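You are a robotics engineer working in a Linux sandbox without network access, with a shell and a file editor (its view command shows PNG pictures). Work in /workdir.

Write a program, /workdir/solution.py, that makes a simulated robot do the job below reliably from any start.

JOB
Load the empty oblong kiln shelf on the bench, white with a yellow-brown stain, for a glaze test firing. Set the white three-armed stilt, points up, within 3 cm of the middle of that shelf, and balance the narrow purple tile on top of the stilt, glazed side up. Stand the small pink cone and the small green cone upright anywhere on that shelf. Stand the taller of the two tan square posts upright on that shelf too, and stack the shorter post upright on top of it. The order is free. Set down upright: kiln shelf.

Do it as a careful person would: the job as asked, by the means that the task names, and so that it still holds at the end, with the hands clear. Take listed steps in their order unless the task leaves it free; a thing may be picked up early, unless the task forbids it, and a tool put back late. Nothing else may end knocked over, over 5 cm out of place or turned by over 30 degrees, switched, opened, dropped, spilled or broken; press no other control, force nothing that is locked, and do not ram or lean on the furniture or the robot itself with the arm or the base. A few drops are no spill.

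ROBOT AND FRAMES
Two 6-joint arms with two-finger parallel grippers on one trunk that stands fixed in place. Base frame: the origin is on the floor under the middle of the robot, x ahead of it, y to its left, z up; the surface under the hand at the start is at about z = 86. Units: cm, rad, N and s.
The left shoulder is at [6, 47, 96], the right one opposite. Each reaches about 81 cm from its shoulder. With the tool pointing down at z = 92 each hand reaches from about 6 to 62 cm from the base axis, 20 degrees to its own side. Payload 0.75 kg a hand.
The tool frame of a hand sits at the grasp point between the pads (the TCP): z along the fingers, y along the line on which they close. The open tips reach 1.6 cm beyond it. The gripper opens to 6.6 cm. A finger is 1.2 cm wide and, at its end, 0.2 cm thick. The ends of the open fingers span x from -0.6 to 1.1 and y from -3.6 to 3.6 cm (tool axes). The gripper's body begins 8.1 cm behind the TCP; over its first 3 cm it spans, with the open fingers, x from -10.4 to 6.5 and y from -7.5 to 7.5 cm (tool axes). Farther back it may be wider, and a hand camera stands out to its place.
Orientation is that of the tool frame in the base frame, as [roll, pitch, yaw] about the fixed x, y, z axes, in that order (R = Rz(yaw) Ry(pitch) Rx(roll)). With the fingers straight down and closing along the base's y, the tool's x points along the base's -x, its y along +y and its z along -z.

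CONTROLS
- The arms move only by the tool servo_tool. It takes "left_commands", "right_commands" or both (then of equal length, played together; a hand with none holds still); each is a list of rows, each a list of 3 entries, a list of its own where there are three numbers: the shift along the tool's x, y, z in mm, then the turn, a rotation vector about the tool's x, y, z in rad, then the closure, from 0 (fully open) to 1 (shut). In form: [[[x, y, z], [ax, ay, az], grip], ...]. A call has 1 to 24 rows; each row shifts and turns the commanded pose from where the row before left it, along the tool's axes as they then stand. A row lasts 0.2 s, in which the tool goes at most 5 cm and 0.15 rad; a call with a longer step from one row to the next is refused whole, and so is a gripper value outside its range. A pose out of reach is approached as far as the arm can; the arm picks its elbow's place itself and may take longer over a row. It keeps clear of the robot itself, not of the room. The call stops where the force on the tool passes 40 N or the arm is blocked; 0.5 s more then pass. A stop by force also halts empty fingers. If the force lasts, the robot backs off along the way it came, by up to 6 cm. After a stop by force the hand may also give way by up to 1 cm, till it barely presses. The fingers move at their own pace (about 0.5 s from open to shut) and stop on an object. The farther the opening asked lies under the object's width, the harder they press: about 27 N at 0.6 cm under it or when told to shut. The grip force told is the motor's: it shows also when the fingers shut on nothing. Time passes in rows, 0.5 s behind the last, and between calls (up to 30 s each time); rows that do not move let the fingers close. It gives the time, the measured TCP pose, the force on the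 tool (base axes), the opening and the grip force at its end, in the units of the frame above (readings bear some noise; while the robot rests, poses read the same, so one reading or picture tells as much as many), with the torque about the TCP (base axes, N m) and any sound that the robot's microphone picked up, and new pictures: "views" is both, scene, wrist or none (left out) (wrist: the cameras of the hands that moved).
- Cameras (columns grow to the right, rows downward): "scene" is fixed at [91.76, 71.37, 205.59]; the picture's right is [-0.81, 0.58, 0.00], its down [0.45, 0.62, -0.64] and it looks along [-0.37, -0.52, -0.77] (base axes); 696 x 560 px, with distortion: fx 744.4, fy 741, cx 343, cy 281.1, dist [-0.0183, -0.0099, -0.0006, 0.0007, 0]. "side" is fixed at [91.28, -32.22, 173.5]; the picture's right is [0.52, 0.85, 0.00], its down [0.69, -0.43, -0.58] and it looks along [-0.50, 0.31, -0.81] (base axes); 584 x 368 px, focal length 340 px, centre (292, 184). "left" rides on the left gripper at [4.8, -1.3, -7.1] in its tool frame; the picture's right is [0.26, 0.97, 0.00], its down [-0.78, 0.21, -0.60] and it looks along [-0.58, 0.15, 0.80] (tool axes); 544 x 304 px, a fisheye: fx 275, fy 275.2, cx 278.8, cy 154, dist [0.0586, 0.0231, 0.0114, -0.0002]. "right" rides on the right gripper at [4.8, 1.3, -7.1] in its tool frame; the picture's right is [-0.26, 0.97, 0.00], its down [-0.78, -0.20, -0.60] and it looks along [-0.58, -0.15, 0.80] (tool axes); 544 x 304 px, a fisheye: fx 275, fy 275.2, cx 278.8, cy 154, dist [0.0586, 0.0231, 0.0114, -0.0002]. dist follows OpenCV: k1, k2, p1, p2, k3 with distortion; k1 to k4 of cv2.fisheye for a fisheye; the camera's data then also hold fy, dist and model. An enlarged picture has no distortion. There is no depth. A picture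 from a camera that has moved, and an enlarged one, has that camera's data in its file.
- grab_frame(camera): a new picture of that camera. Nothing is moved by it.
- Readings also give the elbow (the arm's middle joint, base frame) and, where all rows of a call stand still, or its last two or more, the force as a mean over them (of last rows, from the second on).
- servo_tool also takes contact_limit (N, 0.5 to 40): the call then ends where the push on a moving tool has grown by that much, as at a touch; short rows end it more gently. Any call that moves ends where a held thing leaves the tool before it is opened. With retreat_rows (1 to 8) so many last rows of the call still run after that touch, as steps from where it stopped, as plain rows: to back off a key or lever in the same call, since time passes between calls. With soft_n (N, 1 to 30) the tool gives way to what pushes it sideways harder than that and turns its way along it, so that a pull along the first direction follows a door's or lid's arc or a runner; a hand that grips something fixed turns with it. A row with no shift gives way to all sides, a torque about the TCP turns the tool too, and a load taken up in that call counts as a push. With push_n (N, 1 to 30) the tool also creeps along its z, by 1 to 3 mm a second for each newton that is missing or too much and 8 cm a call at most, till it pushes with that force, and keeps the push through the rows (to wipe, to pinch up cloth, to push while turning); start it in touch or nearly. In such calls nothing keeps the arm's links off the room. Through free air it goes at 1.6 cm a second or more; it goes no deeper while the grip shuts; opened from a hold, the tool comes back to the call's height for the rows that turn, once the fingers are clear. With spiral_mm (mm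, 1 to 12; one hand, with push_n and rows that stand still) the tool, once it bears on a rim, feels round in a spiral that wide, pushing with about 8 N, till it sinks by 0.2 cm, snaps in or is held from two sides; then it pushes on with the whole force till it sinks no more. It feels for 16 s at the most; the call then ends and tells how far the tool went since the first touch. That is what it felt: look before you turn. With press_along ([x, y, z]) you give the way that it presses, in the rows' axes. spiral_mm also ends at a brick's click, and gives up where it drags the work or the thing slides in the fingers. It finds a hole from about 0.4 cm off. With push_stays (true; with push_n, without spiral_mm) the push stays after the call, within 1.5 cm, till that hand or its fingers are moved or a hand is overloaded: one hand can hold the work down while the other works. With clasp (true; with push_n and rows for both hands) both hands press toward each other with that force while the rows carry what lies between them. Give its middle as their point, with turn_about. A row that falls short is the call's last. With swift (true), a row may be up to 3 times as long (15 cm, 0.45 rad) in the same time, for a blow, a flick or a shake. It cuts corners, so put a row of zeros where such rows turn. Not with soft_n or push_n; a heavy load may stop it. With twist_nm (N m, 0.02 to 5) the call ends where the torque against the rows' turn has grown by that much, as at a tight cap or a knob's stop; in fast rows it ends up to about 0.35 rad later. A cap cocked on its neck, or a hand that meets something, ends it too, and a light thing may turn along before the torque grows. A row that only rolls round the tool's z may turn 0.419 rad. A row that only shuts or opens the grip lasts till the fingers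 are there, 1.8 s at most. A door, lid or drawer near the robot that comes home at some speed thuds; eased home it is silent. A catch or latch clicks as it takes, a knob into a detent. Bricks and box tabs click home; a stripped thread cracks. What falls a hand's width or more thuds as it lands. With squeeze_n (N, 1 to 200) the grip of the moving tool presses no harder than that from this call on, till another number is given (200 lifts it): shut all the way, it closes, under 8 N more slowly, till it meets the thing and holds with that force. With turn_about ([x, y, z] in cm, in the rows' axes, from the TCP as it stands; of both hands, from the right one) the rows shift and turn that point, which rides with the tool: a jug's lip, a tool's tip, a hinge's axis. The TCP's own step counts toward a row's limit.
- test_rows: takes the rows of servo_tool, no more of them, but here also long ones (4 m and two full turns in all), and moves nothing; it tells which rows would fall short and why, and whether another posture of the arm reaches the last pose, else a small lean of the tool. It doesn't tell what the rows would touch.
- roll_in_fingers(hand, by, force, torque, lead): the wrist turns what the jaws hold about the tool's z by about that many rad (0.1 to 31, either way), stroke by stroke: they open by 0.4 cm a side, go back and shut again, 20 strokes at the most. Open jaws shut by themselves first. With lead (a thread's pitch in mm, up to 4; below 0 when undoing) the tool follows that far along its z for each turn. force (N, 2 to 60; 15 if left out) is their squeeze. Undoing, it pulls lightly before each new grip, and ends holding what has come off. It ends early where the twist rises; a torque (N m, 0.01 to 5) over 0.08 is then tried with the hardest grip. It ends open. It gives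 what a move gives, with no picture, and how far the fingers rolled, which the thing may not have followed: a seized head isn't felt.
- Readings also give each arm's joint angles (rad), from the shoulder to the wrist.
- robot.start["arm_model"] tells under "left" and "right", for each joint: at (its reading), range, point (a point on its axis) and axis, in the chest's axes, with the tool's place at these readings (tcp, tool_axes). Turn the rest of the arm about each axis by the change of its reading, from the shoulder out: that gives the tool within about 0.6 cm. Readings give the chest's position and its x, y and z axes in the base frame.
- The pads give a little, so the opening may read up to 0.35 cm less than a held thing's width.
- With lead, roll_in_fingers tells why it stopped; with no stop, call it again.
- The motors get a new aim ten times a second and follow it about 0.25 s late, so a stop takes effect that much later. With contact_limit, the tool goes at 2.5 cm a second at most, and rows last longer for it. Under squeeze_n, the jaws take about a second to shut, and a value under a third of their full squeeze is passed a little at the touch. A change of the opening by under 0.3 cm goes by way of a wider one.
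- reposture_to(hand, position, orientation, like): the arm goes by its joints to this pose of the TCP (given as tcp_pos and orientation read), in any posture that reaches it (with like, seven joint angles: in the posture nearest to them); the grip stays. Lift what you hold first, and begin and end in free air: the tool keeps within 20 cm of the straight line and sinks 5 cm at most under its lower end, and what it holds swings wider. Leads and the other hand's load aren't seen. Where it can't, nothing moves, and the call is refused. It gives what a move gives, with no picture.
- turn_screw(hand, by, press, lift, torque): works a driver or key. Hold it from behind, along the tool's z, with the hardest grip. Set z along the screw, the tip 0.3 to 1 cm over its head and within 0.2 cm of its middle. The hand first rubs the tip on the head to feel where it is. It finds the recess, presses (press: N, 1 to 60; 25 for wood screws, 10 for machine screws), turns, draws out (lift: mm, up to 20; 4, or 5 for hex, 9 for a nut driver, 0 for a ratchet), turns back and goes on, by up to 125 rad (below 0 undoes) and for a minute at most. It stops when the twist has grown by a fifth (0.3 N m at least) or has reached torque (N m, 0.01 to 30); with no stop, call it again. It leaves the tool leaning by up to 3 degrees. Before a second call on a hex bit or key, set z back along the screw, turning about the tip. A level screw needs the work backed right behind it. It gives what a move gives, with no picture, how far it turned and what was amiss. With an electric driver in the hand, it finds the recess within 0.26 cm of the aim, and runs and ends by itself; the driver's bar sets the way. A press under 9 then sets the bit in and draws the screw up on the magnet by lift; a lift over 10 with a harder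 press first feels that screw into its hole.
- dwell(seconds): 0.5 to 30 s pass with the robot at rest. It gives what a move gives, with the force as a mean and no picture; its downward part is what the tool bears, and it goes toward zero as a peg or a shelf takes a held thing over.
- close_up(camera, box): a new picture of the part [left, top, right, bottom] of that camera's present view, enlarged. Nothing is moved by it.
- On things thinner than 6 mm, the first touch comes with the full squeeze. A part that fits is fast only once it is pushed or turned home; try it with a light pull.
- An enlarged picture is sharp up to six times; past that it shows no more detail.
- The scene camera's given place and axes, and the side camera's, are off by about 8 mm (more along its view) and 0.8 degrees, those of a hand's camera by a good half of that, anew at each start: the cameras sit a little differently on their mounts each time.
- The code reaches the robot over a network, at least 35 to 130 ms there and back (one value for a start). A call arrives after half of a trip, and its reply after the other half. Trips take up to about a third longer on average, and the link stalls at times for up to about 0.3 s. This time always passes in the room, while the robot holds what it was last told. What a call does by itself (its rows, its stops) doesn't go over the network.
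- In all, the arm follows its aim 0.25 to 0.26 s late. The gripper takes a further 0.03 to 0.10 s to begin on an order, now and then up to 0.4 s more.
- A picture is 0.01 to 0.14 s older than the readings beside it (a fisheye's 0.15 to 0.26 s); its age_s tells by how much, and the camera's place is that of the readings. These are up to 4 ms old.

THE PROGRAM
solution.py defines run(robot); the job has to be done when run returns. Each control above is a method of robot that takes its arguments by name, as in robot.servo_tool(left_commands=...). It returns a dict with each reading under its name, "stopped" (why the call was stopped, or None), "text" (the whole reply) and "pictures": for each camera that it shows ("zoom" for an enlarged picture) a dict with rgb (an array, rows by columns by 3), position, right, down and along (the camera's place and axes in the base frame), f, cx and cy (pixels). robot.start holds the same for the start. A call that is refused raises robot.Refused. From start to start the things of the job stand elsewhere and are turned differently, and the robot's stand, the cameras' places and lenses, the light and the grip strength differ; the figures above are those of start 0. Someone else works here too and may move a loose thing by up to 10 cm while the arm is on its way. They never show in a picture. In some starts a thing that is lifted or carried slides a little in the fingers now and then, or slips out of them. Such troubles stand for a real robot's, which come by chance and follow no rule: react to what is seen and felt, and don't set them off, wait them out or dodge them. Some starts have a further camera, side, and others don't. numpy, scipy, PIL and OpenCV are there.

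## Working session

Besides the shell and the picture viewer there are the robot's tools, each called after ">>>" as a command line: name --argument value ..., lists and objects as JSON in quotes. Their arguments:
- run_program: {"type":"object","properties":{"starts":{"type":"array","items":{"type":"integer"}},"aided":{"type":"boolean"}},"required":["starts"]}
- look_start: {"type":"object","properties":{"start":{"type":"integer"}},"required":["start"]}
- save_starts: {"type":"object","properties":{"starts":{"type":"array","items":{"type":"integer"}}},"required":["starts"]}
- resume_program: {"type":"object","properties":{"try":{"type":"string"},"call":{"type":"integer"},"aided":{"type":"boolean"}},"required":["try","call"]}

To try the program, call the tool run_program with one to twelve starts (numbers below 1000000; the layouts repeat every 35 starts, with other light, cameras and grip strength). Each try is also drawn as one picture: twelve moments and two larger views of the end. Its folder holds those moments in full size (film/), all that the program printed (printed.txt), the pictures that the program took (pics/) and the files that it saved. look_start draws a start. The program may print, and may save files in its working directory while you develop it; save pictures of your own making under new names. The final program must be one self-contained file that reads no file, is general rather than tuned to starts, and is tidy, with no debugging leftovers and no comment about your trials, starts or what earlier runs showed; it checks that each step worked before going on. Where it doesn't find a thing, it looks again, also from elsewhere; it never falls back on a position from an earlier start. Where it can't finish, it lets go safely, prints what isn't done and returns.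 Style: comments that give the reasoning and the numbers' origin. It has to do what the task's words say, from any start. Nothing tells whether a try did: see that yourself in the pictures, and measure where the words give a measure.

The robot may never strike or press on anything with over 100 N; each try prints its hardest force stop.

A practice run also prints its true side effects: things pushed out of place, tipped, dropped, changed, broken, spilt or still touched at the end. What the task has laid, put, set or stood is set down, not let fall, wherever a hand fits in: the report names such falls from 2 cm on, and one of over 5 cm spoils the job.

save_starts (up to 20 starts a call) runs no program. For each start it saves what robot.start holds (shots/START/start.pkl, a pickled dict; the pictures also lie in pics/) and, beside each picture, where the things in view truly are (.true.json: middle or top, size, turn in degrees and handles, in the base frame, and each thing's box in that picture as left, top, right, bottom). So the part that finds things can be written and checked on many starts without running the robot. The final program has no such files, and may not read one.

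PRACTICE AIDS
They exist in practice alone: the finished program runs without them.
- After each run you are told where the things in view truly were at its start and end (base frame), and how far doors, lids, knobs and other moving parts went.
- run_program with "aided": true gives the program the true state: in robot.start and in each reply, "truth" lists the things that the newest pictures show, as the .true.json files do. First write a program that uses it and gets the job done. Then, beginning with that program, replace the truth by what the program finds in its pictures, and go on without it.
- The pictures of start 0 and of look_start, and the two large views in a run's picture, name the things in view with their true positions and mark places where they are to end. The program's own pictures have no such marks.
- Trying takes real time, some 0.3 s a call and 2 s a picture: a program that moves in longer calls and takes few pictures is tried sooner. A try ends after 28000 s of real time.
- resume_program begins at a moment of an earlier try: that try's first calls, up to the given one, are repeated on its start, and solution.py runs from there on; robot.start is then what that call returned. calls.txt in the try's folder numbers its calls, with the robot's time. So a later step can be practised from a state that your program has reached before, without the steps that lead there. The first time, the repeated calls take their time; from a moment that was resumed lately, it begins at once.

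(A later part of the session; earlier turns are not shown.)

```bash
cd /workdir; wc -l dev/p*.py; cat dev/build.sh; cat dev/pA_job.py
```

```text
    95 dev/p0_base.py
   106 dev/p1_view.py
   246 dev/p2_shapes.py
    76 dev/p3_shelf.py
   166 dev/p4_map.py
   163 dev/p5_find.py
    69 dev/p6_chain.py
   254 dev/p7_arm.py
   281 dev/p8_world.py
   462 dev/p9_plan.py
   384 dev/pA_job.py
  2302 total
#!/bin/sh
cd /workdir; cat $(LC_ALL=C ls dev/p[0-9A-Z]_*.py) > dev/lib.py; cat dev/lib.py "$@" > solution.py
# ---------------------------------------------------------------------------
# The job
# ---------------------------------------------------------------------------

TRAVEL_SPEED, CARRY_SPEED = 22.0, 11.0      # cm/s
# Between the fingers a thing can slide along the tool's x and z and swing about its y, little else;
# but a post that hangs by its very end can also rock and twist.
IN_THE_HAND = [0.8, 0.15, 0.8, 0.03, 0.25, 0.03]
BY_ITS_END = [0.8, 0.3, 0.8, 0.15, 0.25, 0.15]
# The slides (cm down) and swings (rad) from which fits set out, about a centimetre apart at the far end.
# Held by one arm, the stilt can swing all the way round.
SLIDES = {**{name: (0, 0.5) for name in THINGS},
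          "tall post": np.linspace(0, 4, 7), "short post": np.linspace(0, 2.5, 5)}
SWINGS = {**{name: np.arange(-2, 3) * 0.25 for name in THINGS},
          "stilt": np.arange(-12, 13) * 0.25, "tile": np.arange(-6, 7) * 0.1}
MASSES = {"tile": 0.06, "tall post": 0.3, "short post": 0.13}       # kg, as fired clay of that size weighs
# Vantage points high over the strip of loose things: reach, bearing inward, heading beside it, lean.
VANTAGES = [(38, 0.75, 0, 0.2), (45, 0.95, -0.9, 0.5), (58, 0.6, 0.2, 0.6), (44, 0.3, 0.8, 0.3),
            (52, 1.05, 0, 0.3), (33, 0.2, 0, 0), (33, 1.15, -0.6, 0)]


def vantage(arm, reach, bearing, heading, lean, height=106):
    """The posture with the tool that far out from the shoulder; angles count toward the other arm."""
    inward = -np.sign(arm.chain.shoulder[1])
    place = arm.chain.shoulder[:2] + reach * np.array([np.cos(bearing), inward * np.sin(bearing)])
    return arm.chain.backward(pose(tool_turn(inward * (bearing + heading), lean), [*place, height]))


def parked(arm):
    """High and to the side, short of the bench's edge, where the arm hides nothing."""
    return vantage(arm, 27, -1.0, 0, 0, 116)


class Job:
    def __init__(self, robot):
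        self.world = World(robot)
        self.arms = [Arm(robot, "left"), Arm(robot, "right")]
        self.held = None        # the plan for the thing in the hand
        self.attempt = None     # the arm at work, and the posture that it is making for
        self.given_up = set()   # things that even the hands' cameras did not find

    def travel(self, arm, goal):
        """Till the bench is mapped, the arms only go between postures high above it."""
        legs = [between(arm.q, goal)] if self.world.clutter is None else free_path(self.world, arm, goal)
        if legs is None:
            raise Trouble(f"the {arm.name} arm has no free way")
        for leg in legs:
            arm.follow(leg, TRAVEL_SPEED)

    def park(self, arm):
        """Up and in first, then round."""
        goal = parked(arm)
        if not arm.in_step:
            arm.get_in_step()
        if np.abs(arm.q - goal).max() > 0.15:
            self.travel(arm, np.r_[arm.q[0], goal[1:]])
            arm.follow(between(arm.q, goal), TRAVEL_SPEED)

    def shelf_hints(self):
        """Where the shelf seems to be from the hands, one vantage point after another."""
        for place, arm in itertools.product(VANTAGES[:3], self.arms):
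            self.travel(arm, vantage(arm, *place))
            view = arm.picture()
            self.park(arm)
            yield find_shelf(view)

    def calibrate(self, arm):
        """Looks from high up till three postures have told the arm's errors."""
        arm.open_to(OPEN)
        for place in VANTAGES:
            self.travel(arm, vantage(arm, *place))
            self.world.look(arm)
            if len(arm.sightings) >= 3:
                return
        raise Trouble(f"the {arm.name} hand's camera can't tell where it is")

    def hunt(self, name):
        """Looks for a missing thing with the hands' cameras: where it was, behind the posts as the scene
        camera sees them, then all over the bench and the shelf."""
        world, eye = self.world, self.world.scene_frame[:3, 3]
        points = [world.things[name][:3, 3]] * 2 if name in world.things else []
        for post in filter(world.knows, ("tall post", "short post")):
            top = apply(world.things[post], 0.7 * SHAPES[post].height * UP)
            points.append(top + (top - eye) * (top[2] - BENCH_Z) / (eye[2] - top[2]))
        points += [np.array([35, y, BENCH_Z]) for y in (44, 22, 0, -22, -44)]
        points += [apply(world.shelf, [x, 0, SHELF_HEIGHT]) for x in (-15, 15)]
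        eyes = []
        for point in points:
            point = np.r_[point[:2], world.ground(point)]
            arm, goal = viewpoint(world, self.arms, point, eyes[-1:])
            if arm is None:
                continue
            self.park(self.arms[arm is self.arms[0]])
            self.attempt = (arm, goal)
            arm.open_to(OPEN)
            self.travel(arm, goal)
            view = world.look(arm)
            eyes.append(view.frame[:3, 3])
            if world.search(view, name, world.places(name, point, 20), [UPRIGHT] + FALLEN[name]):
                return
        self.given_up.add(name)

    def watch(self, arm):
        """A look from the hand, which corrects the things in and near it. Any that has been moved is trouble.

        Gives the names of the things that it confirmed.
        """
        world = self.world
        view, carried, seen = world.look(arm, self.held), [], []
        if self.held is not None:
            self.check_hold()
            self.refit_held(view)
            carried = [(SHAPES[self.held.name], self.in_hand())]
        for name, before in sorted(world.things.items(), key=lambda item: -item[1][2, 3]):
            if world.knows(name) and not world.loaded(name) and np.linalg.norm((before - arm.tool())[:2, 3]) < 14:
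                seen += [name] * world.refresh(view, name, carried=carried)
                if not world.knows(name) or np.linalg.norm((world.things[name] - before)[:3, 3]) > 1.2:
                    raise Trouble(f"the {name} is not where it was")
        return seen

    def gap_for(self, arm, name, frame, grasp):
        """As wide as the neighbours allow, so that a hand that strays doesn't brush the thing."""
        def cost(spare):
            tools = (frame @ grasp.tool)[None]
            return access_cost(self.world, arm, name, frame, tools, opening(grasp.width, spare))[0] + 1 / spare
        return opening(grasp.width, min((ROOM_TO_LEAVE, ROOM_TO_PICK, 1.2), key=cost))

    def pick(self, plan):
        world, arm, name, grasp = self.world, plan.arm, plan.name, plan.grasp

        def short_of(distance):
            tool = world.things[name] @ grasp.tool
            way = (withdrawn(name, world.things[name], tool) - tool)[:3, 3]
            return shifted(tool, way * min(distance / np.linalg.norm(way), 1))

        self.attempt = (arm, arm.posture(short_of(0)))
        planned = world.things[name]
        arm.open_to(self.gap_for(arm, name, planned, grasp))
        self.travel(arm, arm.posture(short_of(np.inf)))
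        seen = self.watch(arm)
        self.check_grasp(plan, planned)
        arm.move(short_of(np.inf))
        arm.move(short_of(1.8), within=0.25)
        seen += self.watch(arm)
        self.check_grasp(plan, planned)
        if name not in seen:
            raise Trouble(f"the {name} does not show from here")
        arm.move(short_of(0), 3.0, 0.15, 4)
        tool = arm.tool()
        arm.open_to(0)
        # The pads give by up to 0.35 cm.
        if not -0.5 < arm.gap - grasp.width < 0.3:
            raise Trouble(f"the fingers did not close on the {name}")
        self.held = plan._replace(grasp=Grasp(inverse(world.things.pop(name)) @ tool, grasp.width))
        arm.load = MASSES.get(name, 0.0)
        arm.move(shifted(tool, LIFT * UP), 4.0)

    def check_grasp(self, plan, planned):
        """A grasp was chosen for one pose of the thing, and may not suit a much corrected one."""
        if displacement(plan.name, self.world.things[plan.name], planned) > 1.5:
            raise Trouble(f"the {plan.name} lies otherwise than it seemed")

    def in_hand(self):
        """Where the held thing is."""
        return self.held.arm.tool() @ inverse(self.held.grasp.tool)

    def refit_held(self, near):
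        """Sees how the thing now sits in the fingers. The scene camera shows what they hide from the hand's."""
        _, arm, name, grasp, _ = self.held
        axes = arm.tool() @ pose(np.eye(3), PINCH)
        far = self.world.scene(axes[:3, 3])
        hand = [(hand_shape(round(arm.gap, 1)), arm.tool())]
        views = [(near, [])] + [(far, hand + self.world.solids())] * (far is not None)

        def judged(frame):
            fits = [judge(view, name, frame, others) for view, others in views]
            share = sum(fit.share for fit in fits)
            # A sliver fits almost anywhere, so under an eighth in view it counts for that much less.
            return Fit(frame, sum(fit.quality * fit.share for fit in fits) / max(share, 0.125), share)

        def fit(depth, swing, *leeway):
            change = pose(rot([0, swing, 0]), -depth * axes[2, :3] * [1, 0, 1])
            return judged(fit_edges(views, name, axes @ change @ inverse(axes) @ self.in_hand(), axes, *leeway))

        def shown_near(frame):
            seen = judge(near, name, frame, [])
            return seen.quality * seen.share

        # A post that has slid along itself still fits with its long edges, so only a near-perfect fit ends the search.
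        best, starts = fit(0, 0, IN_THE_HAND), list(itertools.product(SLIDES[name], SWINGS[name]))
        if best.quality < 0.95:
            rivals = [fit(*start, IN_THE_HAND) for start in starts]
            if "post" in name and max(rival.quality for rival in rivals) < 0.8:
                rivals += [fit(*start, BY_ITS_END, (1.2, 0.9, 0.6, 0.3, 0.15)) for start in starts]
            # A leap needs a fair part in view, and the distant camera can't overrule what the hand's sees well.
            least = shown_near(best.frame) - 0.08
            rivals = [rival for rival in rivals if rival.share + best.share > 0.3 and shown_near(rival.frame) > least]
            best = better(best, rivals, max(0.06, 0.7 - best.quality))
        # Where most of it is hidden, a fit can drift; then only a clear gain counts.
        if best.quality > max(STILL_THERE, judged(self.in_hand()).quality + (0.02 if best.share > 0.3 else 0.35)):
            self.held = self.held._replace(grasp=Grasp(inverse(best.frame) @ arm.tool(), grasp.width))

    def check_hold(self):
        """Fingers that have closed farther than the thing allows have lost it."""
        arm, name = self.held.arm, self.held.name
        if arm.gap < self.held.grasp.width - 0.6:
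            self.world.things[name], self.held, arm.load = self.world.at_rest(name, self.in_hand()), None, 0.0
            self.world.lost.add(name)
            raise Trouble(f"the {name} has slipped out")

    def reroute(self, anywhere):
        """Plans anew for the thing as it sits in the fingers; failing all else, to a spare place.

        Tells whether there is a way.
        """
        world, (_, arm, name, grasp, _), start = self.world, self.held, self.in_hand()

        def move(goals):
            return best_put(world, arm, name, start, (grasp.tool[None], np.array([grasp.width]), np.zeros(1)), goals)

        plan = None if anywhere else plan_thing(world, self.arms, name, start, move)
        if plan is None or np.isinf(plan.cost):
            plan = move(waiting_goals(world, name, start))
        if np.isinf(plan.cost):
            # It can at least be taken, tilted as it is, to where it has room to settle.
            plan = move(spare_goals(world, name, [lying(SHAPES[name], -start[2, :3])]))
        if np.isfinite(plan.cost):
            self.held = plan
        return np.isfinite(plan.cost)

    def watch_load(self, plan):
        """A look on the way, which was chosen for one pose of the thing in the fingers and may not suit another."""
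        self.watch(plan.arm)
        if displacement(plan.name, inverse(self.held.grasp.tool), inverse(plan.grasp.tool)) > 1.2:
            self.attempt = None
            raise Trouble(f"the {plan.name} has shifted in the fingers")

    def carry(self, plan):
        """To over the goal. Before the thing crosses anything, a look tells whether it still hangs as high."""
        path, _ = carry_path(self.world, plan.arm, plan.name, plan.grasp, self.in_hand(), plan.goal)
        if path is None:
            raise Trouble(f"the way for the {plan.name} is barred")
        for leg in split_at_climbs(path):
            plan.arm.follow(plan.arm.posture(leg @ self.held.grasp.tool), CARRY_SPEED, 2)
            self.watch_load(plan)

    def put(self, anywhere=False):
        world, arm, name = self.world, self.held.arm, self.held.name
        self.watch(arm)
        if not self.reroute(anywhere):
            self.set_down()
            return
        plan, goal = self.held, self.held.goal
        # A goal on another thing follows that thing as the pictures correct it.
        support = SUPPORT[name] if on_support(name, goal) else None
        seat = goal if support is None else inverse(world.things[support]) @ goal

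        def place():
            return seat if support is None else world.things[support] @ seat

        def over(height):
            tool = shifted(place(), height * UP) @ self.held.grasp.tool
            ground = gap_between(hand_shape(round(arm.gap, 1)), tool[None], grounds(world))[0]
            if arm.posture(tool)[2] < 0.63 or ground < -DIP - 0.15:
                raise Trouble(f"the {name} has shifted too far in the fingers")
            # Fingertips that reach the ground first stop there.
            return shifted(tool, max(-ground - 0.06, 0) * UP)

        self.attempt = (arm, arm.posture(over(0)))
        self.carry(plan)
        arm.move(over(hover_height(name, goal)), within=0.3)
        if support is not None:
            arm.move(over(1.6), 3.0, 0.2)
            self.watch_load(plan)
            arm.move(over(1.6), 3.0, 0.2)
        arm.move(over(0.5), 3.0, 0.2)
        arm.move(over(-0.06), 1.5, 0.15, 2)
        self.check_hold()
        self.release(place())
        self.watch(arm)

    def set_down(self):
        """Lowers a thing that has nowhere to go till it stands on what is under it, and lets go."""
        arm, name, frame = self.held.arm, self.held.name, self.in_hand()
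        lower = np.array([shifted(frame, -depth * UP) for depth in np.arange(0, 30, 0.1)])
        frame = lower[(gap_between(SHAPES[name], lower, self.world.solids() + grounds(self.world)) < 0).argmax()]
        arm.move(frame @ self.held.grasp.tool, 3.0, 0.2)
        self.release(frame)

    def release(self, frame):
        _, arm, name, grasp, _ = self.held
        gap = self.gap_for(arm, name, frame, grasp)
        self.held, arm.load = None, 0.0
        self.world.note(name, self.world.at_rest(name, frame))
        arm.open_to(gap)
        arm.move(withdrawn(name, frame, arm.tool()), 5.0, 1.0)

    def next_plan(self):
        world = self.world
        for name in THINGS:
            if not world.knows(name) or world.done(name) or world.loaded(name):
                continue
            # What belongs on another thing waits for that, unless it is in that thing's way.
            support = SUPPORT.get(name)
            if support is None or world.done(support) or world.knows(support) and world.loaded(support):
                plan = plan_thing(world, self.arms, name, world.things[name],
                                  functools.partial(plan_move, world, self.arms, name))
                if np.isfinite(plan.cost):
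                    return plan
        return None

    def step(self):
        """Does the next thing that is to be done; False if there is none."""
        world, self.attempt = self.world, None
        if self.held is not None:
            self.put()
            return True
        for arm in self.arms:
            self.park(arm)
        if world.wood_map is None:
            world.map_bench(self.shelf_hints())
        for arm in self.arms:
            if len(arm.sightings) < 3:
                self.calibrate(arm)
                self.park(arm)
        world.survey()
        # What is missing is found first, as a hand might run into it.
        self.given_up = {name for name in self.given_up if not world.knows(name)}
        for name in THINGS:
            if not world.knows(name) and name not in self.given_up:
                self.hunt(name)
        for arm in self.arms:
            self.park(arm)
        plan = self.next_plan()
        if plan is not None:
            self.pick(plan)
        return plan is not None

    def recover(self):
        """After trouble: lifts a thing that is still held clear, else opens a low hand and raises it."""
        if self.attempt is not None:
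            self.attempt[0].mishaps.append(self.attempt[1])
            self.attempt = None
        if self.held is not None:
            arm = self.held.arm
            arm.send(arm.rest_rows(3))
            self.check_hold()
            if not arm.in_step:
                arm.move(shifted(arm.tool(), LIFT * UP), 4.0, 1.0)
                arm.get_in_step()
            return
        for arm in self.arms:
            if arm.grip == 1:
                arm.open_to(arm.gap + 1.6)
            rise = min(102 - apply(arm.tool(), PINCH)[2], 7)
            if rise > 0:
                way = UP - arm.tool()[:3, 2]
                arm.move(shifted(arm.tool(), rise * way / way[2]), 5.0, 1.0)


def run(robot):
    job = Job(robot)

    def tried(action):
        """The action's result, or None after trouble, from which the arms are then freed."""
        try:
            return action()
        except (Trouble, robot.Refused) as trouble:
            print(f"Looking again, as {trouble}.")
        for _ in range(3):
            with contextlib.suppress(Trouble, robot.Refused):
                return job.recover()

    # The job takes twelve steps; the rest are for troubles.
    for _ in range(45):
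        if tried(job.step) is False:
            break
    for action in (lambda: job.put(anywhere=True), job.set_down):
        if job.held is not None:
            tried(action)
    for arm in job.arms:
        tried(functools.partial(job.park, arm))
    left = [name for name in THINGS if not job.world.done(name)]
    print("Not done: " + ", ".join(left) + "." if left else "The shelf is loaded.")
```

```bash
cd /workdir; cat dev/p9_plan.py
```

```text
# ---------------------------------------------------------------------------
# Planning. Every choice has a cost, about 1 for a mild drawback and infinite for what can't be done.
# ---------------------------------------------------------------------------

Grasp = namedtuple("Grasp", "tool width")                   # the tool's pose in the thing's frame
Plan = namedtuple("Plan", "cost arm name grasp goal")
# How the fingers lean against a thing's own vertical; the steep ones serve for one that has fallen over.
LEANS = np.array([-35, -25, -12, 0, 10, 20, 28, 35, 41, 46, 50]) * DEG
STEEP_LEANS = np.array([-115, -100, -85, -70, -60, -52, -44, 56, 65, 75, 90, 105, 120]) * DEG
# How far each finger stands off the thing on the way in, and after letting go.
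ROOM_TO_PICK, ROOM_TO_LEAVE = 0.8, 0.45
BENCH_SOLID = Shape([box(-50, 150, -150, 150, -20, 0)], spacing=50)
SHELF_SOLID = Shape([box(-25, 25, -12.5, 12.5, 0, SHELF_HEIGHT)], spacing=0.6)
# How high things are carried: the hand strays by 0.3 cm, and a post may slide down in it by 2 cm.
# Other things, which a touch would upset, are passed higher still.
LIFT, EXTRA_LIFT = 2.3, 0.8
# A low thing that has swung in the fingers can leave a corner of their 1 cm wide tips this far under its foot.
DIP = 0.8


@functools.cache
def grasps(name):
    """The ways to hold a thing: tool poses in its frame, widths and costs."""
    if name == "stilt":
        # By an arm. Holding it far out puts the hub beyond the fingers, which adds reach.
        holds = [(*rot([0, 0, k * 120 * DEG])[:2, 0] * r, 0.3, k * 120 * DEG + turn, 1.2, cost)
                 for k in range(3) for r, cost in ((2.1, 0), (2.7, 0.2)) for turn in (0, np.pi)]
    elif name == "tile":
        # Off the middle, the fingers miss the stilt's points, but the tile's weight twists them.
        holds = [(x, 0, 0.3, turn, 1.9, (x / 4) ** 2) for x in np.arange(-4.8, 4.9, 1.2) for turn in (0, np.pi)]
    elif "cone" in name:
        # By the plate, as the spike would snap.
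        holds = [(0, 0, 0.2, k * np.pi / 2, 3.4 if k % 2 else 2.6, 0.2 * (k % 2)) for k in range(4)]
    else:
        # Not below the centre of mass, so that the post hangs straight, with a good length to slide.
        half, _, height = SHAPES[name].corners.max(0)
        holds = [(0, 0, max(height / 2, height - 4), k * np.pi / 2, 2 * half, 0) for k in range(4)]
    tools, widths, costs, leans = [], [], [], [*LEANS, *STEEP_LEANS] if FALLEN[name] else LEANS
    for (x, y, z, heading, width, cost), lean in itertools.product(holds, leans):
        # Leaning lowers one end of the fingertips' edges.
        pinch, turn = [x, y, max(z, 0.2 + 0.48 * min(abs(np.sin(lean)), 0.77))], tool_turn(heading, lean)
        tools.append(pose(turn, pinch - turn @ PINCH))
        widths.append(round(width, 1))
        costs.append(cost)
    if name == "stilt":
        # On its points, its arms are held alike, but from their other face.
        tools += [STILT_OVER @ tool for tool in tools]
        widths, costs = 2 * widths, 2 * costs
    return np.array(tools), np.array(widths), np.array(costs)


def opening(width, room):
    return round(min(width + 2 * room, OPEN), 1)


def withdrawn(name, frames, tools):
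    """The tool drawn off the thing, half back along the fingers and half upward, till it is well above."""
    top = (frames[..., 2, :3] @ SHAPES[name].corners.T).max(-1) + frames[..., 2, 3]
    way = UP - tools[..., :3, 2]
    rise = np.maximum(top + 2.5 - (tools[..., :3, :3] @ PINCH + tools[..., :3, 3])[..., 2], 5.5)
    return poses(tools[..., :3, :3], tools[..., :3, 3] + way * (rise / way[..., 2])[..., None])


def posture_cost(arm, q):
    """Keeps off the joints' ends, off a straight wrist, where the rolls swing wildly, and off a straight
    elbow: below 0.7 rad its friction reads as a force of 40 N and stops the arm."""
    waist, shoulder, elbow, forearm, wrist, roll = np.moveaxis(q, -1, 0)
    inside = ((q > arm.chain.limits[:, 0] + 0.1) & (q < arm.chain.limits[:, 1] - 0.1)).all(-1)
    fine = inside & (np.abs(waist) < 2) & (elbow > 0.68) & (elbow < 2.8) & (np.abs(forearm) < 2.2) & (wrist > 0.25)
    cost = (np.interp(elbow, [0.68, 0.8, 1.15], [7, 1.5, 0]) + np.interp(wrist, [0.25, 0.6], [1.5, 0])
            + 0.3 * forearm ** 2 + 0.1 * roll ** 2)
    # Where something has gone wrong once, another posture is likelier to do.
    cost += 3 * sum(np.abs(q - mishap).max(-1) < 0.15 for mishap in arm.mishaps)
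    return np.where(fine, cost, np.inf)


def pose_cost(arm, tools):
    """The cost of picking or putting with the tool so.

    Leaning beyond -46 or 57 degrees, a camera housing meets the bench unless the fingers are well above it.
    """
    lean = np.arctan2(-tools[..., 2, 0], -tools[..., 2, 2])
    fine = (lean > -62 * DEG) & (lean < 76 * DEG) & (np.abs(tools[..., 2, 1]) < 0.4)
    costs = np.where(fine, 0.5 * ((lean - 0.1) / 0.6) ** 2 + 8 * ((lean < -46 * DEG) | (lean > 57 * DEG)), np.inf)
    costs[fine] += posture_cost(arm, arm.posture(tools[fine]))
    return costs


def gap_between(shape, frames, solids):
    """For each of the shape's poses, roughly the least distance to the solids, up to 4 cm."""
    gaps = np.full(len(frames), 4.0)
    for other, frame in solids:
        relative = inverse(frame) @ frames
        turn, place = relative[:, :3, :3], relative[:, None, :3, 3]
        near = shape.distance((other.middle - place) @ turn)[:, 0] < other.radius + gaps
        if near.any():
            turn, place = turn[near], place[near]
            gaps[near] = np.min([gaps[near], other.distance(shape.skin @ turn.transpose(0, 2, 1) + place).min(1),
                                 shape.distance((other.skin - place) @ turn).min(1)], 0)
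    return gaps


def room(arm, tools, gap, solids, own=3):
    """For each pose of the tool, the least distance of hand and forearm to the solids and the arm itself."""
    hand = hand_shape(gap)
    gaps = gap_between(hand, tools, solids)
    _, elbow, wrist = arm.chain.forward(arm.posture(tools) + arm.offsets)
    shoulder = np.broadcast_to(arm.chain.shoulder, elbow.shape)

    def along(a, b, last=1.0):
        return apply(arm.base, a[:, None] + np.linspace(0, last, 9)[:, None] * (b - a)[:, None])

    forearm = along(elbow, wrist)
    for shape, frame in solids:
        gaps = np.minimum(gaps, shape.distance(apply(inverse(frame), forearm)).min(1) - 3.2)
    # The arm's own parts as rows of balls: the foot, the upper arm and the forearm short of the wrist.
    # Their places are exactly known, so room there counts `own` times as much.
    for balls, radius in ((along(shoulder - 12 * UP, shoulder), 7.5), (along(shoulder, elbow), 4.5),
                          (along(elbow, wrist, 0.64), 2.2)):
        local = (balls - tools[:, None, :3, 3]) @ tools[:, :3, :3]
        gaps = np.minimum(gaps, own * (hand.distance(local).min(1) - radius))
    return gaps


def tightness(gaps):
    return np.where(gaps > 0.3, np.interp(gaps, [0.3, 0.8, 2.5], [3, 1, 0]), np.inf)


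def grounds(world):
    return [(BENCH_SOLID, flat_pose(0, 0, BENCH_Z, 0)), (SHELF_SOLID, world.shelf)]


def clutter(world):
    return [(world.clutter, np.eye(4))]


def access_cost(world, arm, name, frames, tools, gap):
    """The cost of the hand's way between holding the thing in each pose and being drawn off it."""
    spare = 0.0 if name in world.things else DIP
    away = withdrawn(name, frames, tools)
    cost = np.where(np.isfinite(posture_cost(arm, arm.posture(away))), 0.0, np.inf)
    for share in (0, 0.2, 0.5, 1):
        some = np.isfinite(cost)
        stage = tools[some] + share * (away[some] - tools[some])
        cost[some] = np.maximum(cost[some], tightness(room(arm, stage, gap, world.solids(name))))
        if share in (0, 1):
            cost[some] += np.where(gap_between(hand_shape(gap), stage, grounds(world)) > -spare, 0, np.inf)
            # What passes for clutter may be only a stain or a shadow, so it does not rule a way out.
            cost[some] += 3 * (gap_between(hand_shape(gap), stage, clutter(world)) < 0.5)
    return cost


def pick_costs(world, arm, name):
    """What each grasp costs where the thing now is."""
    tools, widths, costs = grasps(name)
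    frame = world.things[name]
    costs = costs + pose_cost(arm, frame @ tools)
    for width in np.unique(widths):
        some = np.isfinite(costs) & (widths == width)
        if some.any():
            costs[some] += access_cost(world, arm, name, frame, frame @ tools[some],
                                       opening(width, ROOM_TO_PICK))
    return costs


def on_support(name, goal):
    return name in SUPPORT and goal[2, 3] > SHELF_Z + 0.5 and goal[2, 2] > 0.9


def hover_height(name, goal):
    """How high over its goal a thing arrives."""
    return LIFT + EXTRA_LIFT * on_support(name, goal)


def reach_costs(arm, goals, tools):
    """The cost of the arm's posture for each goal (rows) and grasp (columns)."""
    placed = goals[:, None] @ tools
    placed[..., 2, 3] += 1.0
    return pose_cost(arm, placed)


def all_turns(name, frames, costs):
    """The poses with all their look-alikes, which differ in where a given hold puts the hand."""
    return (frames[:, None] @ look_alikes(name)).reshape(-1, 4, 4), np.repeat(costs, SHAPES[name].symmetry)


def spread_out(world, name, points, yaws):
    """Poses at those points that leave room round the thing, and the cost of their crowding."""
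    nearest = np.full(len(points), 20.0)
    for shape, frame in world.solids(name):
        offsets = points[:, None, :2] - apply(frame, shape.skin)[:, :2]
        nearest = np.minimum(nearest, np.linalg.norm(offsets, axis=-1).min(1))
    free = nearest - np.linalg.norm(SHAPES[name].corners[:, :2], axis=1).max()
    frames = poses(turns(2, yaws), points[free > 1.5, None]).reshape(-1, 4, 4)
    return frames, np.repeat(np.interp(free[free > 1.5], [1.5, 4, 9], [3, 1, 0]), len(yaws))


def goals_for(world, name):
    """The poses in which a thing may end, and their costs."""
    if name in SUPPORT:
        frames = world.things[SUPPORT[name]] @ SEATS[name]
        return frames, np.zeros(len(frames))
    yaws = np.arange(0, 360 / SHAPES[name].symmetry, 15) * DEG
    if name == "stilt":
        # Up to 1.6 of the 3 cm allowed may be spent on reach; the rest is left for errors.
        spots = np.vstack([[0, 0, SHELF_HEIGHT], ring(0.8, SHELF_HEIGHT, 8), ring(1.6, SHELF_HEIGHT, 12)])
        frames, costs = spread_out(world, name, apply(world.shelf, spots), yaws)
        return frames, costs + 0.6 * ((frames[:, :2, 3] - world.shelf[:2, 3]) ** 2).sum(1)
    # Well inside the rim, and outside the circle that the tile may sweep round the middle.
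    spots = plane_grid(-21, 21.1, -8.75, 8.8, SHELF_HEIGHT, 1.75).reshape(-1, 3)
    frames, costs = spread_out(world, name, apply(world.shelf, spots[np.abs(spots[:, 0]) > 12]), yaws)
    local = np.abs(apply(inverse(world.shelf), frames[:, :3, 3]))
    costs += np.interp((SHELF_HALF - local[:, :2]).min(1), [3.5, 5.5], [0.5, 0])
    return frames, costs + np.interp(local[:, 0], [12, 16], [1, 0])


def follow_up_costs(world, arms, name, goals):
    """For each goal of the stilt or the tall post, the cost of then setting its load on it."""
    load = next((load for load in SUPPORT if SUPPORT[load] == name), None)
    if load is None:
        return np.zeros(len(goals))
    (tools, widths, plain), (seats, _) = grasps(load), all_turns(load, SEATS[load], 0)
    hand, seated = hand_shape(opening(widths[0], ROOM_TO_LEAVE)), (seats[:, None] @ tools).reshape(-1, 4, 4)
    fit = tightness(gap_between(hand, seated, [(SHAPES[name], UPRIGHT)])).reshape(len(seats), -1)
    best = np.full(len(goals), 30.0)
    for arm in arms:
        # A grasp that can't be had now can still be had by setting the load down on the way.
        costs = np.minimum(pick_costs(world, arm, load), plain + 6) if world.knows(load) else plain
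        for seat, tight in zip(seats, fit):
            some = np.isfinite(tight + costs)
            best = np.minimum(best, (reach_costs(arm, goals @ seat, tools[some]) + (tight + costs)[some]).min(1))
    return best - best.min()


def level_routes(start, end):
    """The thing's poses, about 1.5 cm or 8 degrees apart, along the straight way and along bows beside it."""
    a, b = start[:3, 3], end[:3, 3]
    length = np.linalg.norm((b - a)[:2])
    across = np.cross(UP, b - a) / (length + 1e-6)
    turn = wrap(yaw_of(end @ inverse(start)))
    bows = [(0, 0)] + list(itertools.product((-8, 8, -16, 16), (0, -0.7, 0.7))) * int(length > 8)
    # The roll joint may allow only the long way round.
    for total in (turn, turn - 2 * np.pi * np.sign(turn)):
        tilt = rotvec(rot([0, 0, -total]) @ end[:3, :3] @ start[:3, :3].T)
        share = np.linspace(0, 1, int(max(length / 1.3, np.hypot(total, np.linalg.norm(tilt)) / 0.14)) + 3)
        turned = turns(2, total * share) @ Rotation.from_rotvec(np.outer(share, tilt)).as_matrix() @ start[:3, :3]
        for width, skew in bows:
            aside = width * (np.sin(np.pi * share) + skew / 2 * np.sin(2 * np.pi * share))
            yield poses(turned, a + np.outer(share, b - a) + np.outer(aside, across))


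def drivable(arm, q):
    """Whether the arm can go along those postures without stretching more than at their ends."""
    return (q[:, 2].min() > min(q[[0, -1], 2].min(), 0.8) - 0.04 and q[:, 4].min() > 0.2
            and np.abs(np.diff(q, axis=0)).max() < 0.5
            and ((q > arm.chain.limits[:, 0] + 0.06) & (q < arm.chain.limits[:, 1] - 0.06)).all())


def margins(frames, end_gaps, margin):
    """The room that a path must keep: the margin, or less near its ends, which are as tight as they are.

    The gaps have a row for each end and a column for each kind of obstacle.
    """
    away = np.linalg.norm(frames[:, None, :2, 3] - frames[[0, -1], :2, 3], axis=-1, keepdims=True)
    return np.minimum((end_gaps - 0.15 + 0.08 * away).min(1), margin)


def carry_path(world, arm, name, grasp, start, goal):
    """The poses through which a lifted thing is carried to just over its goal, and what that way costs.

    It keeps as low as all else allows, so that a thing that slips has little way to fall.
    """
    end, shape = shifted(goal, hover_height(name, goal) * UP), SHAPES[name]
    solids = world.solids(name) + grounds(world)

    def gaps(frames):
        tools, sagged = frames @ grasp.tool, poses(frames[:, :3, :3], frames[:, :3, 3] - EXTRA_LIFT * UP)
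        known = [gap_between(shape, frames, solids), gap_between(shape, sagged, world.solids(name)),
                 room(arm, tools, grasp.width, solids)]
        # The clutter's height has a centimetre to spare in it.
        raised = poses(frames[:, :3, :3], frames[:, :3, 3] + 1.0 * UP)
        unknown = [gap_between(shape, raised, clutter(world)),
                   gap_between(hand_shape(grasp.width), raised @ grasp.tool, clutter(world))]
        return np.c_[np.min(known, 0), np.min(unknown, 0)]

    end_gaps, best = gaps(np.array([start, end])), (None, np.inf)
    for frames in level_routes(start, end):
        run = np.r_[0, np.cumsum(np.linalg.norm(np.diff(frames[:, :2, 3], axis=0), axis=1))]
        detour = 0.04 * (run[-1] - np.linalg.norm((end - start)[:2, 3]))
        if detour > best[1] - 0.3 or not drivable(arm, arm.posture(frames @ grasp.tool)):
            continue
        need, blocked = margins(frames, end_gaps, LIFT - 0.15), np.ones(len(frames), bool)
        for height in BENCH_Z + LIFT + np.array([0, 1.2, 2.2, 3.4, 4.6, 6, 7.5, 9.6, 11.5, 13.6, 16, 19, 23]):
            if blocked.any():
                frames[blocked, 2, 3] = height
                blocked[blocked] = (gaps(frames[blocked]) < need[blocked]).any(1)
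        # Steps in height become steep ramps, and the ends are joined straight up and down.
        frames[[0, -1], 2, 3] = start[2, 3], end[2, 3]
        frames[:, 2, 3] = (frames[:, 2, 3] - 2 * np.abs(run - run[:, None])).max(1)
        frames = np.concatenate([np.linspace(start, frames[0], 4), frames[1:-1], np.linspace(frames[-1], end, 4)])
        over = (frames[:, 2, 3] - SHELF_Z - LIFT).clip(0)
        cost = detour + 0.012 * over.sum() + 0.15 * max(over.max() - over[[0, -1]].max(), 0)
        if not blocked.any() and cost < best[1] and drivable(arm, arm.posture(frames @ grasp.tool)):
            best = (frames, cost)
    return best


def split_at_climbs(frames):
    """The path in legs that end where it has just risen to cross something."""
    legs, first, heights = [], 0, frames[:, 2, 3]
    for i in range(1, len(frames) - 1):
        onward = np.linalg.norm((frames[-1] - frames[i])[:2, 3])
        if heights[i] > heights[first:i].min() + 0.9 and heights[i + 1] < heights[i] + 0.1 and onward > 1:
            legs.append(frames[first:i + 1])
            first = i
    return legs + [frames[first:]]


def best_put(world, arm, name, start, holds, goals):
    """The cheapest plan to take a lifted thing from the start to one of the goals with one of the holds."""
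    (tools, widths, hold_costs), (frames, goal_costs) = holds, all_turns(name, *goals)
    usable = np.isfinite(hold_costs)
    tools, widths, hold_costs = tools[usable], widths[usable], hold_costs[usable]
    way = np.linalg.norm(frames[:, :3, 3] - start[:3, 3], axis=1)
    costs = (goal_costs + 0.03 * way)[:, None] + hold_costs + reach_costs(arm, frames, tools)
    order = np.argsort(costs, axis=None)[:min(np.isfinite(costs).sum(), 1500)]
    best, tried = Plan(np.inf, arm, name, None, None), np.zeros(len(tools))
    # Collisions are dear to test, so the choices are tested in batches, the cheapest first.
    for first in range(0, len(order), 150):
        goal, hold = np.unravel_index(order[first:first + 150], costs.shape)
        total = costs[goal, hold]
        if total[0] > best.cost - 0.5:
            break
        for width in np.unique(widths[hold]):
            some = widths[hold] == width
            total[some] += access_cost(world, arm, name, frames[goal[some]], frames[goal[some]] @ tools[hold[some]],
                                       opening(width, ROOM_TO_LEAVE))
        for i in np.argsort(total):
            # A hold that has been tried twice would do little better with another goal.
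            if total[i] < best.cost - 0.5 and tried[hold[i]] < max(2, 8 // len(tools)) and tried.sum() < 12:
                tried[hold[i]] += 1
                grasp = Grasp(tools[hold[i]], widths[hold[i]])
                cost = total[i] + carry_path(world, arm, name, grasp, start, frames[goal[i]])[1]
                if cost < best.cost:
                    best = Plan(cost, arm, name, grasp, frames[goal[i]])
    return best


def plan_move(world, arms, name, goals):
    """The cheapest plan for a thing that is yet to be picked up."""
    tools, widths, _ = grasps(name)
    start = shifted(world.things[name], LIFT * UP)
    return min((best_put(world, arm, name, start, (tools, widths, pick_costs(world, arm, name)), goals)
                for arm in arms), key=lambda plan: plan.cost)


def spare_goals(world, name, rests):
    """Poses of those kinds on free bench before the shelves, where a thing can wait for another grasp."""
    size = SHAPES[name].radius
    points = plane_grid(25.5 + size / 2, 50 - size, -48, 48, BENCH_Z, 4).reshape(-1, 3)
    points = points[(world.clutter.distance(points) > size + 2) & ~world.on_shelf(points, -size - 2)]
    frames, costs = [], []
    for rest in rests:
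        yaws = np.arange(0, 360 / SHAPES[name].symmetry, 30) if abs(rest[2, 2]) > 0.999 else np.arange(0, 360, 45)
        flat, crowding = spread_out(world, name, points, yaws * DEG)
        frames.append(flat @ rest)
        costs.append(crowding + 3 * (1 - rest[2, 2]))
    return np.concatenate(frames), np.concatenate(costs)


def waiting_goals(world, name, start):
    """Spare poses for a thing that is now so. One that has fallen over may stay so, and only be turned."""
    return spare_goals(world, name, [UPRIGHT] + [nearest_rest(name, start)] * bool(fallen(start)))


def relay_goals(world, arms, name, start, goals):
    """The spare poses, each with the cost of going on from there to one of the goals."""
    frames, costs = waiting_goals(world, name, start)
    (tools, _, plain), (ends, end_costs) = grasps(name), all_turns(name, *goals)
    onward = np.full(len(frames), np.inf)
    for arm in arms:
        finish = (reach_costs(arm, ends, tools) + end_costs[:, None]).min(0) + plain
        some = np.isfinite(finish)
        onward = np.minimum(onward, (reach_costs(arm, frames, tools[some]) + finish[some]).min(1, initial=np.inf))
    return frames, costs + onward


def plan_thing(world, arms, name, start, move):
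    """A plan that takes the thing to its goal or, if that is much dearer, to a place on the way.

    `move` gives the cheapest plan for some goals.
    """
    if name in TILTED and fallen(start):
        goals = spare_goals(world, name, TILTED[name])
    elif name in SUPPORT and not world.done(SUPPORT[name]):
        return move(waiting_goals(world, name, start))
    else:
        frames, costs = goals_for(world, name)
        goals = frames, costs + follow_up_costs(world, arms, name, frames)
    plan = move(goals)
    if plan.cost > 8 and len(goals[0]):
        relay = move(relay_goals(world, arms, name, start, goals))
        if relay.cost < plan.cost:
            later = copy.copy(world)
            later.things = {**world.things, name: relay.goal}
            if plan_move(later, arms, name, goals).cost + 4 < plan.cost:
                return relay
    return plan


def between(first, last):
    return np.linspace(first, last, int(np.abs(last - first).max() / 0.04) + 2)


def ways_up(arm, q):
    """Ways to raise the hand from a posture, the plainest first."""
    tool = arm.tool(q)
    # Swinging the shoulder back works from any posture, but it also moves the hand outward.
    ways = [q[None]] + [between(q, q - angle * np.eye(6)[1]) for angle in (0.12, 0.25, 0.45)]
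    for way, length in itertools.product((UP - tool[:3, 2], UP, -tool[:3, 2]), (7, 14)):
        line = arm.posture(np.linspace(tool, shifted(tool, length * way / np.linalg.norm(way)), 10))
        ways += [line] * bool(drivable(arm, line))
    return ways


def free_path(world, arm, goal):
    """Postures, leg by leg, that take the empty hand to the goal posture; None if all ways are shut."""
    solids = world.solids() + grounds(world) + clutter(world)
    outs, ins = ways_up(arm, arm.q), ways_up(arm, goal)
    # A way that lacks some of the 3 cm of room, or a little near a tight end, is the last resort.
    best = (0.55, None)
    for first, last in sorted(itertools.product(range(len(outs)), range(len(ins))), key=sum):
        legs = [outs[first], between(outs[first][-1], ins[last][-1]), ins[last][::-1]]
        tools = arm.tool(np.concatenate(legs))
        gaps = room(arm, tools, round(arm.gap, 1), solids, own=10)[:, None]
        need = margins(tools, gaps[[0, -1]], 3.0)
        lack = ((need - gaps) / np.maximum(need, 0.5)).max()
        if lack < best[0]:
            best = (lack, [leg for leg in legs if len(leg) > 1])
        if lack <= 0:
            break
    return best[1]


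def viewpoint(world, arms, point, earlier):
    """The arm and posture that best see the point, from another side than the earlier cameras' places."""
    turn = tool_turn(np.arange(0, 360, 30)[:, None] * DEG, np.array([0, 20, 40]) * DEG).reshape(-1, 3, 3)
    # A point here in the tool frame shows between the open fingers, 24 cm from the camera.
    tools = poses(turn, point - turn @ [-5, 0, 15])
    best = (np.inf, None, None)
    for arm in arms:
        q, eyes = arm.posture(tools), (tools @ arm.given_mount)[:, :3, 3]
        cost = posture_cost(arm, q) + tightness(room(arm, tools, OPEN, world.solids() + grounds(world)) - 1.5)
        cost += 5 * np.array([hidden_by(world.solids(*world.lost), eye, point[None] + UP)[0] for eye in eyes])
        cost += 0.2 * (eyes[:, 2].max() - eyes[:, 2])
        for other in earlier:
            cost += 3 * (np.linalg.norm(eyes - other, axis=1) < 15)
        if cost.min() < best[0]:
            best = (cost.min(), arm, q[cost.argmin()])
    return best[1:]
```

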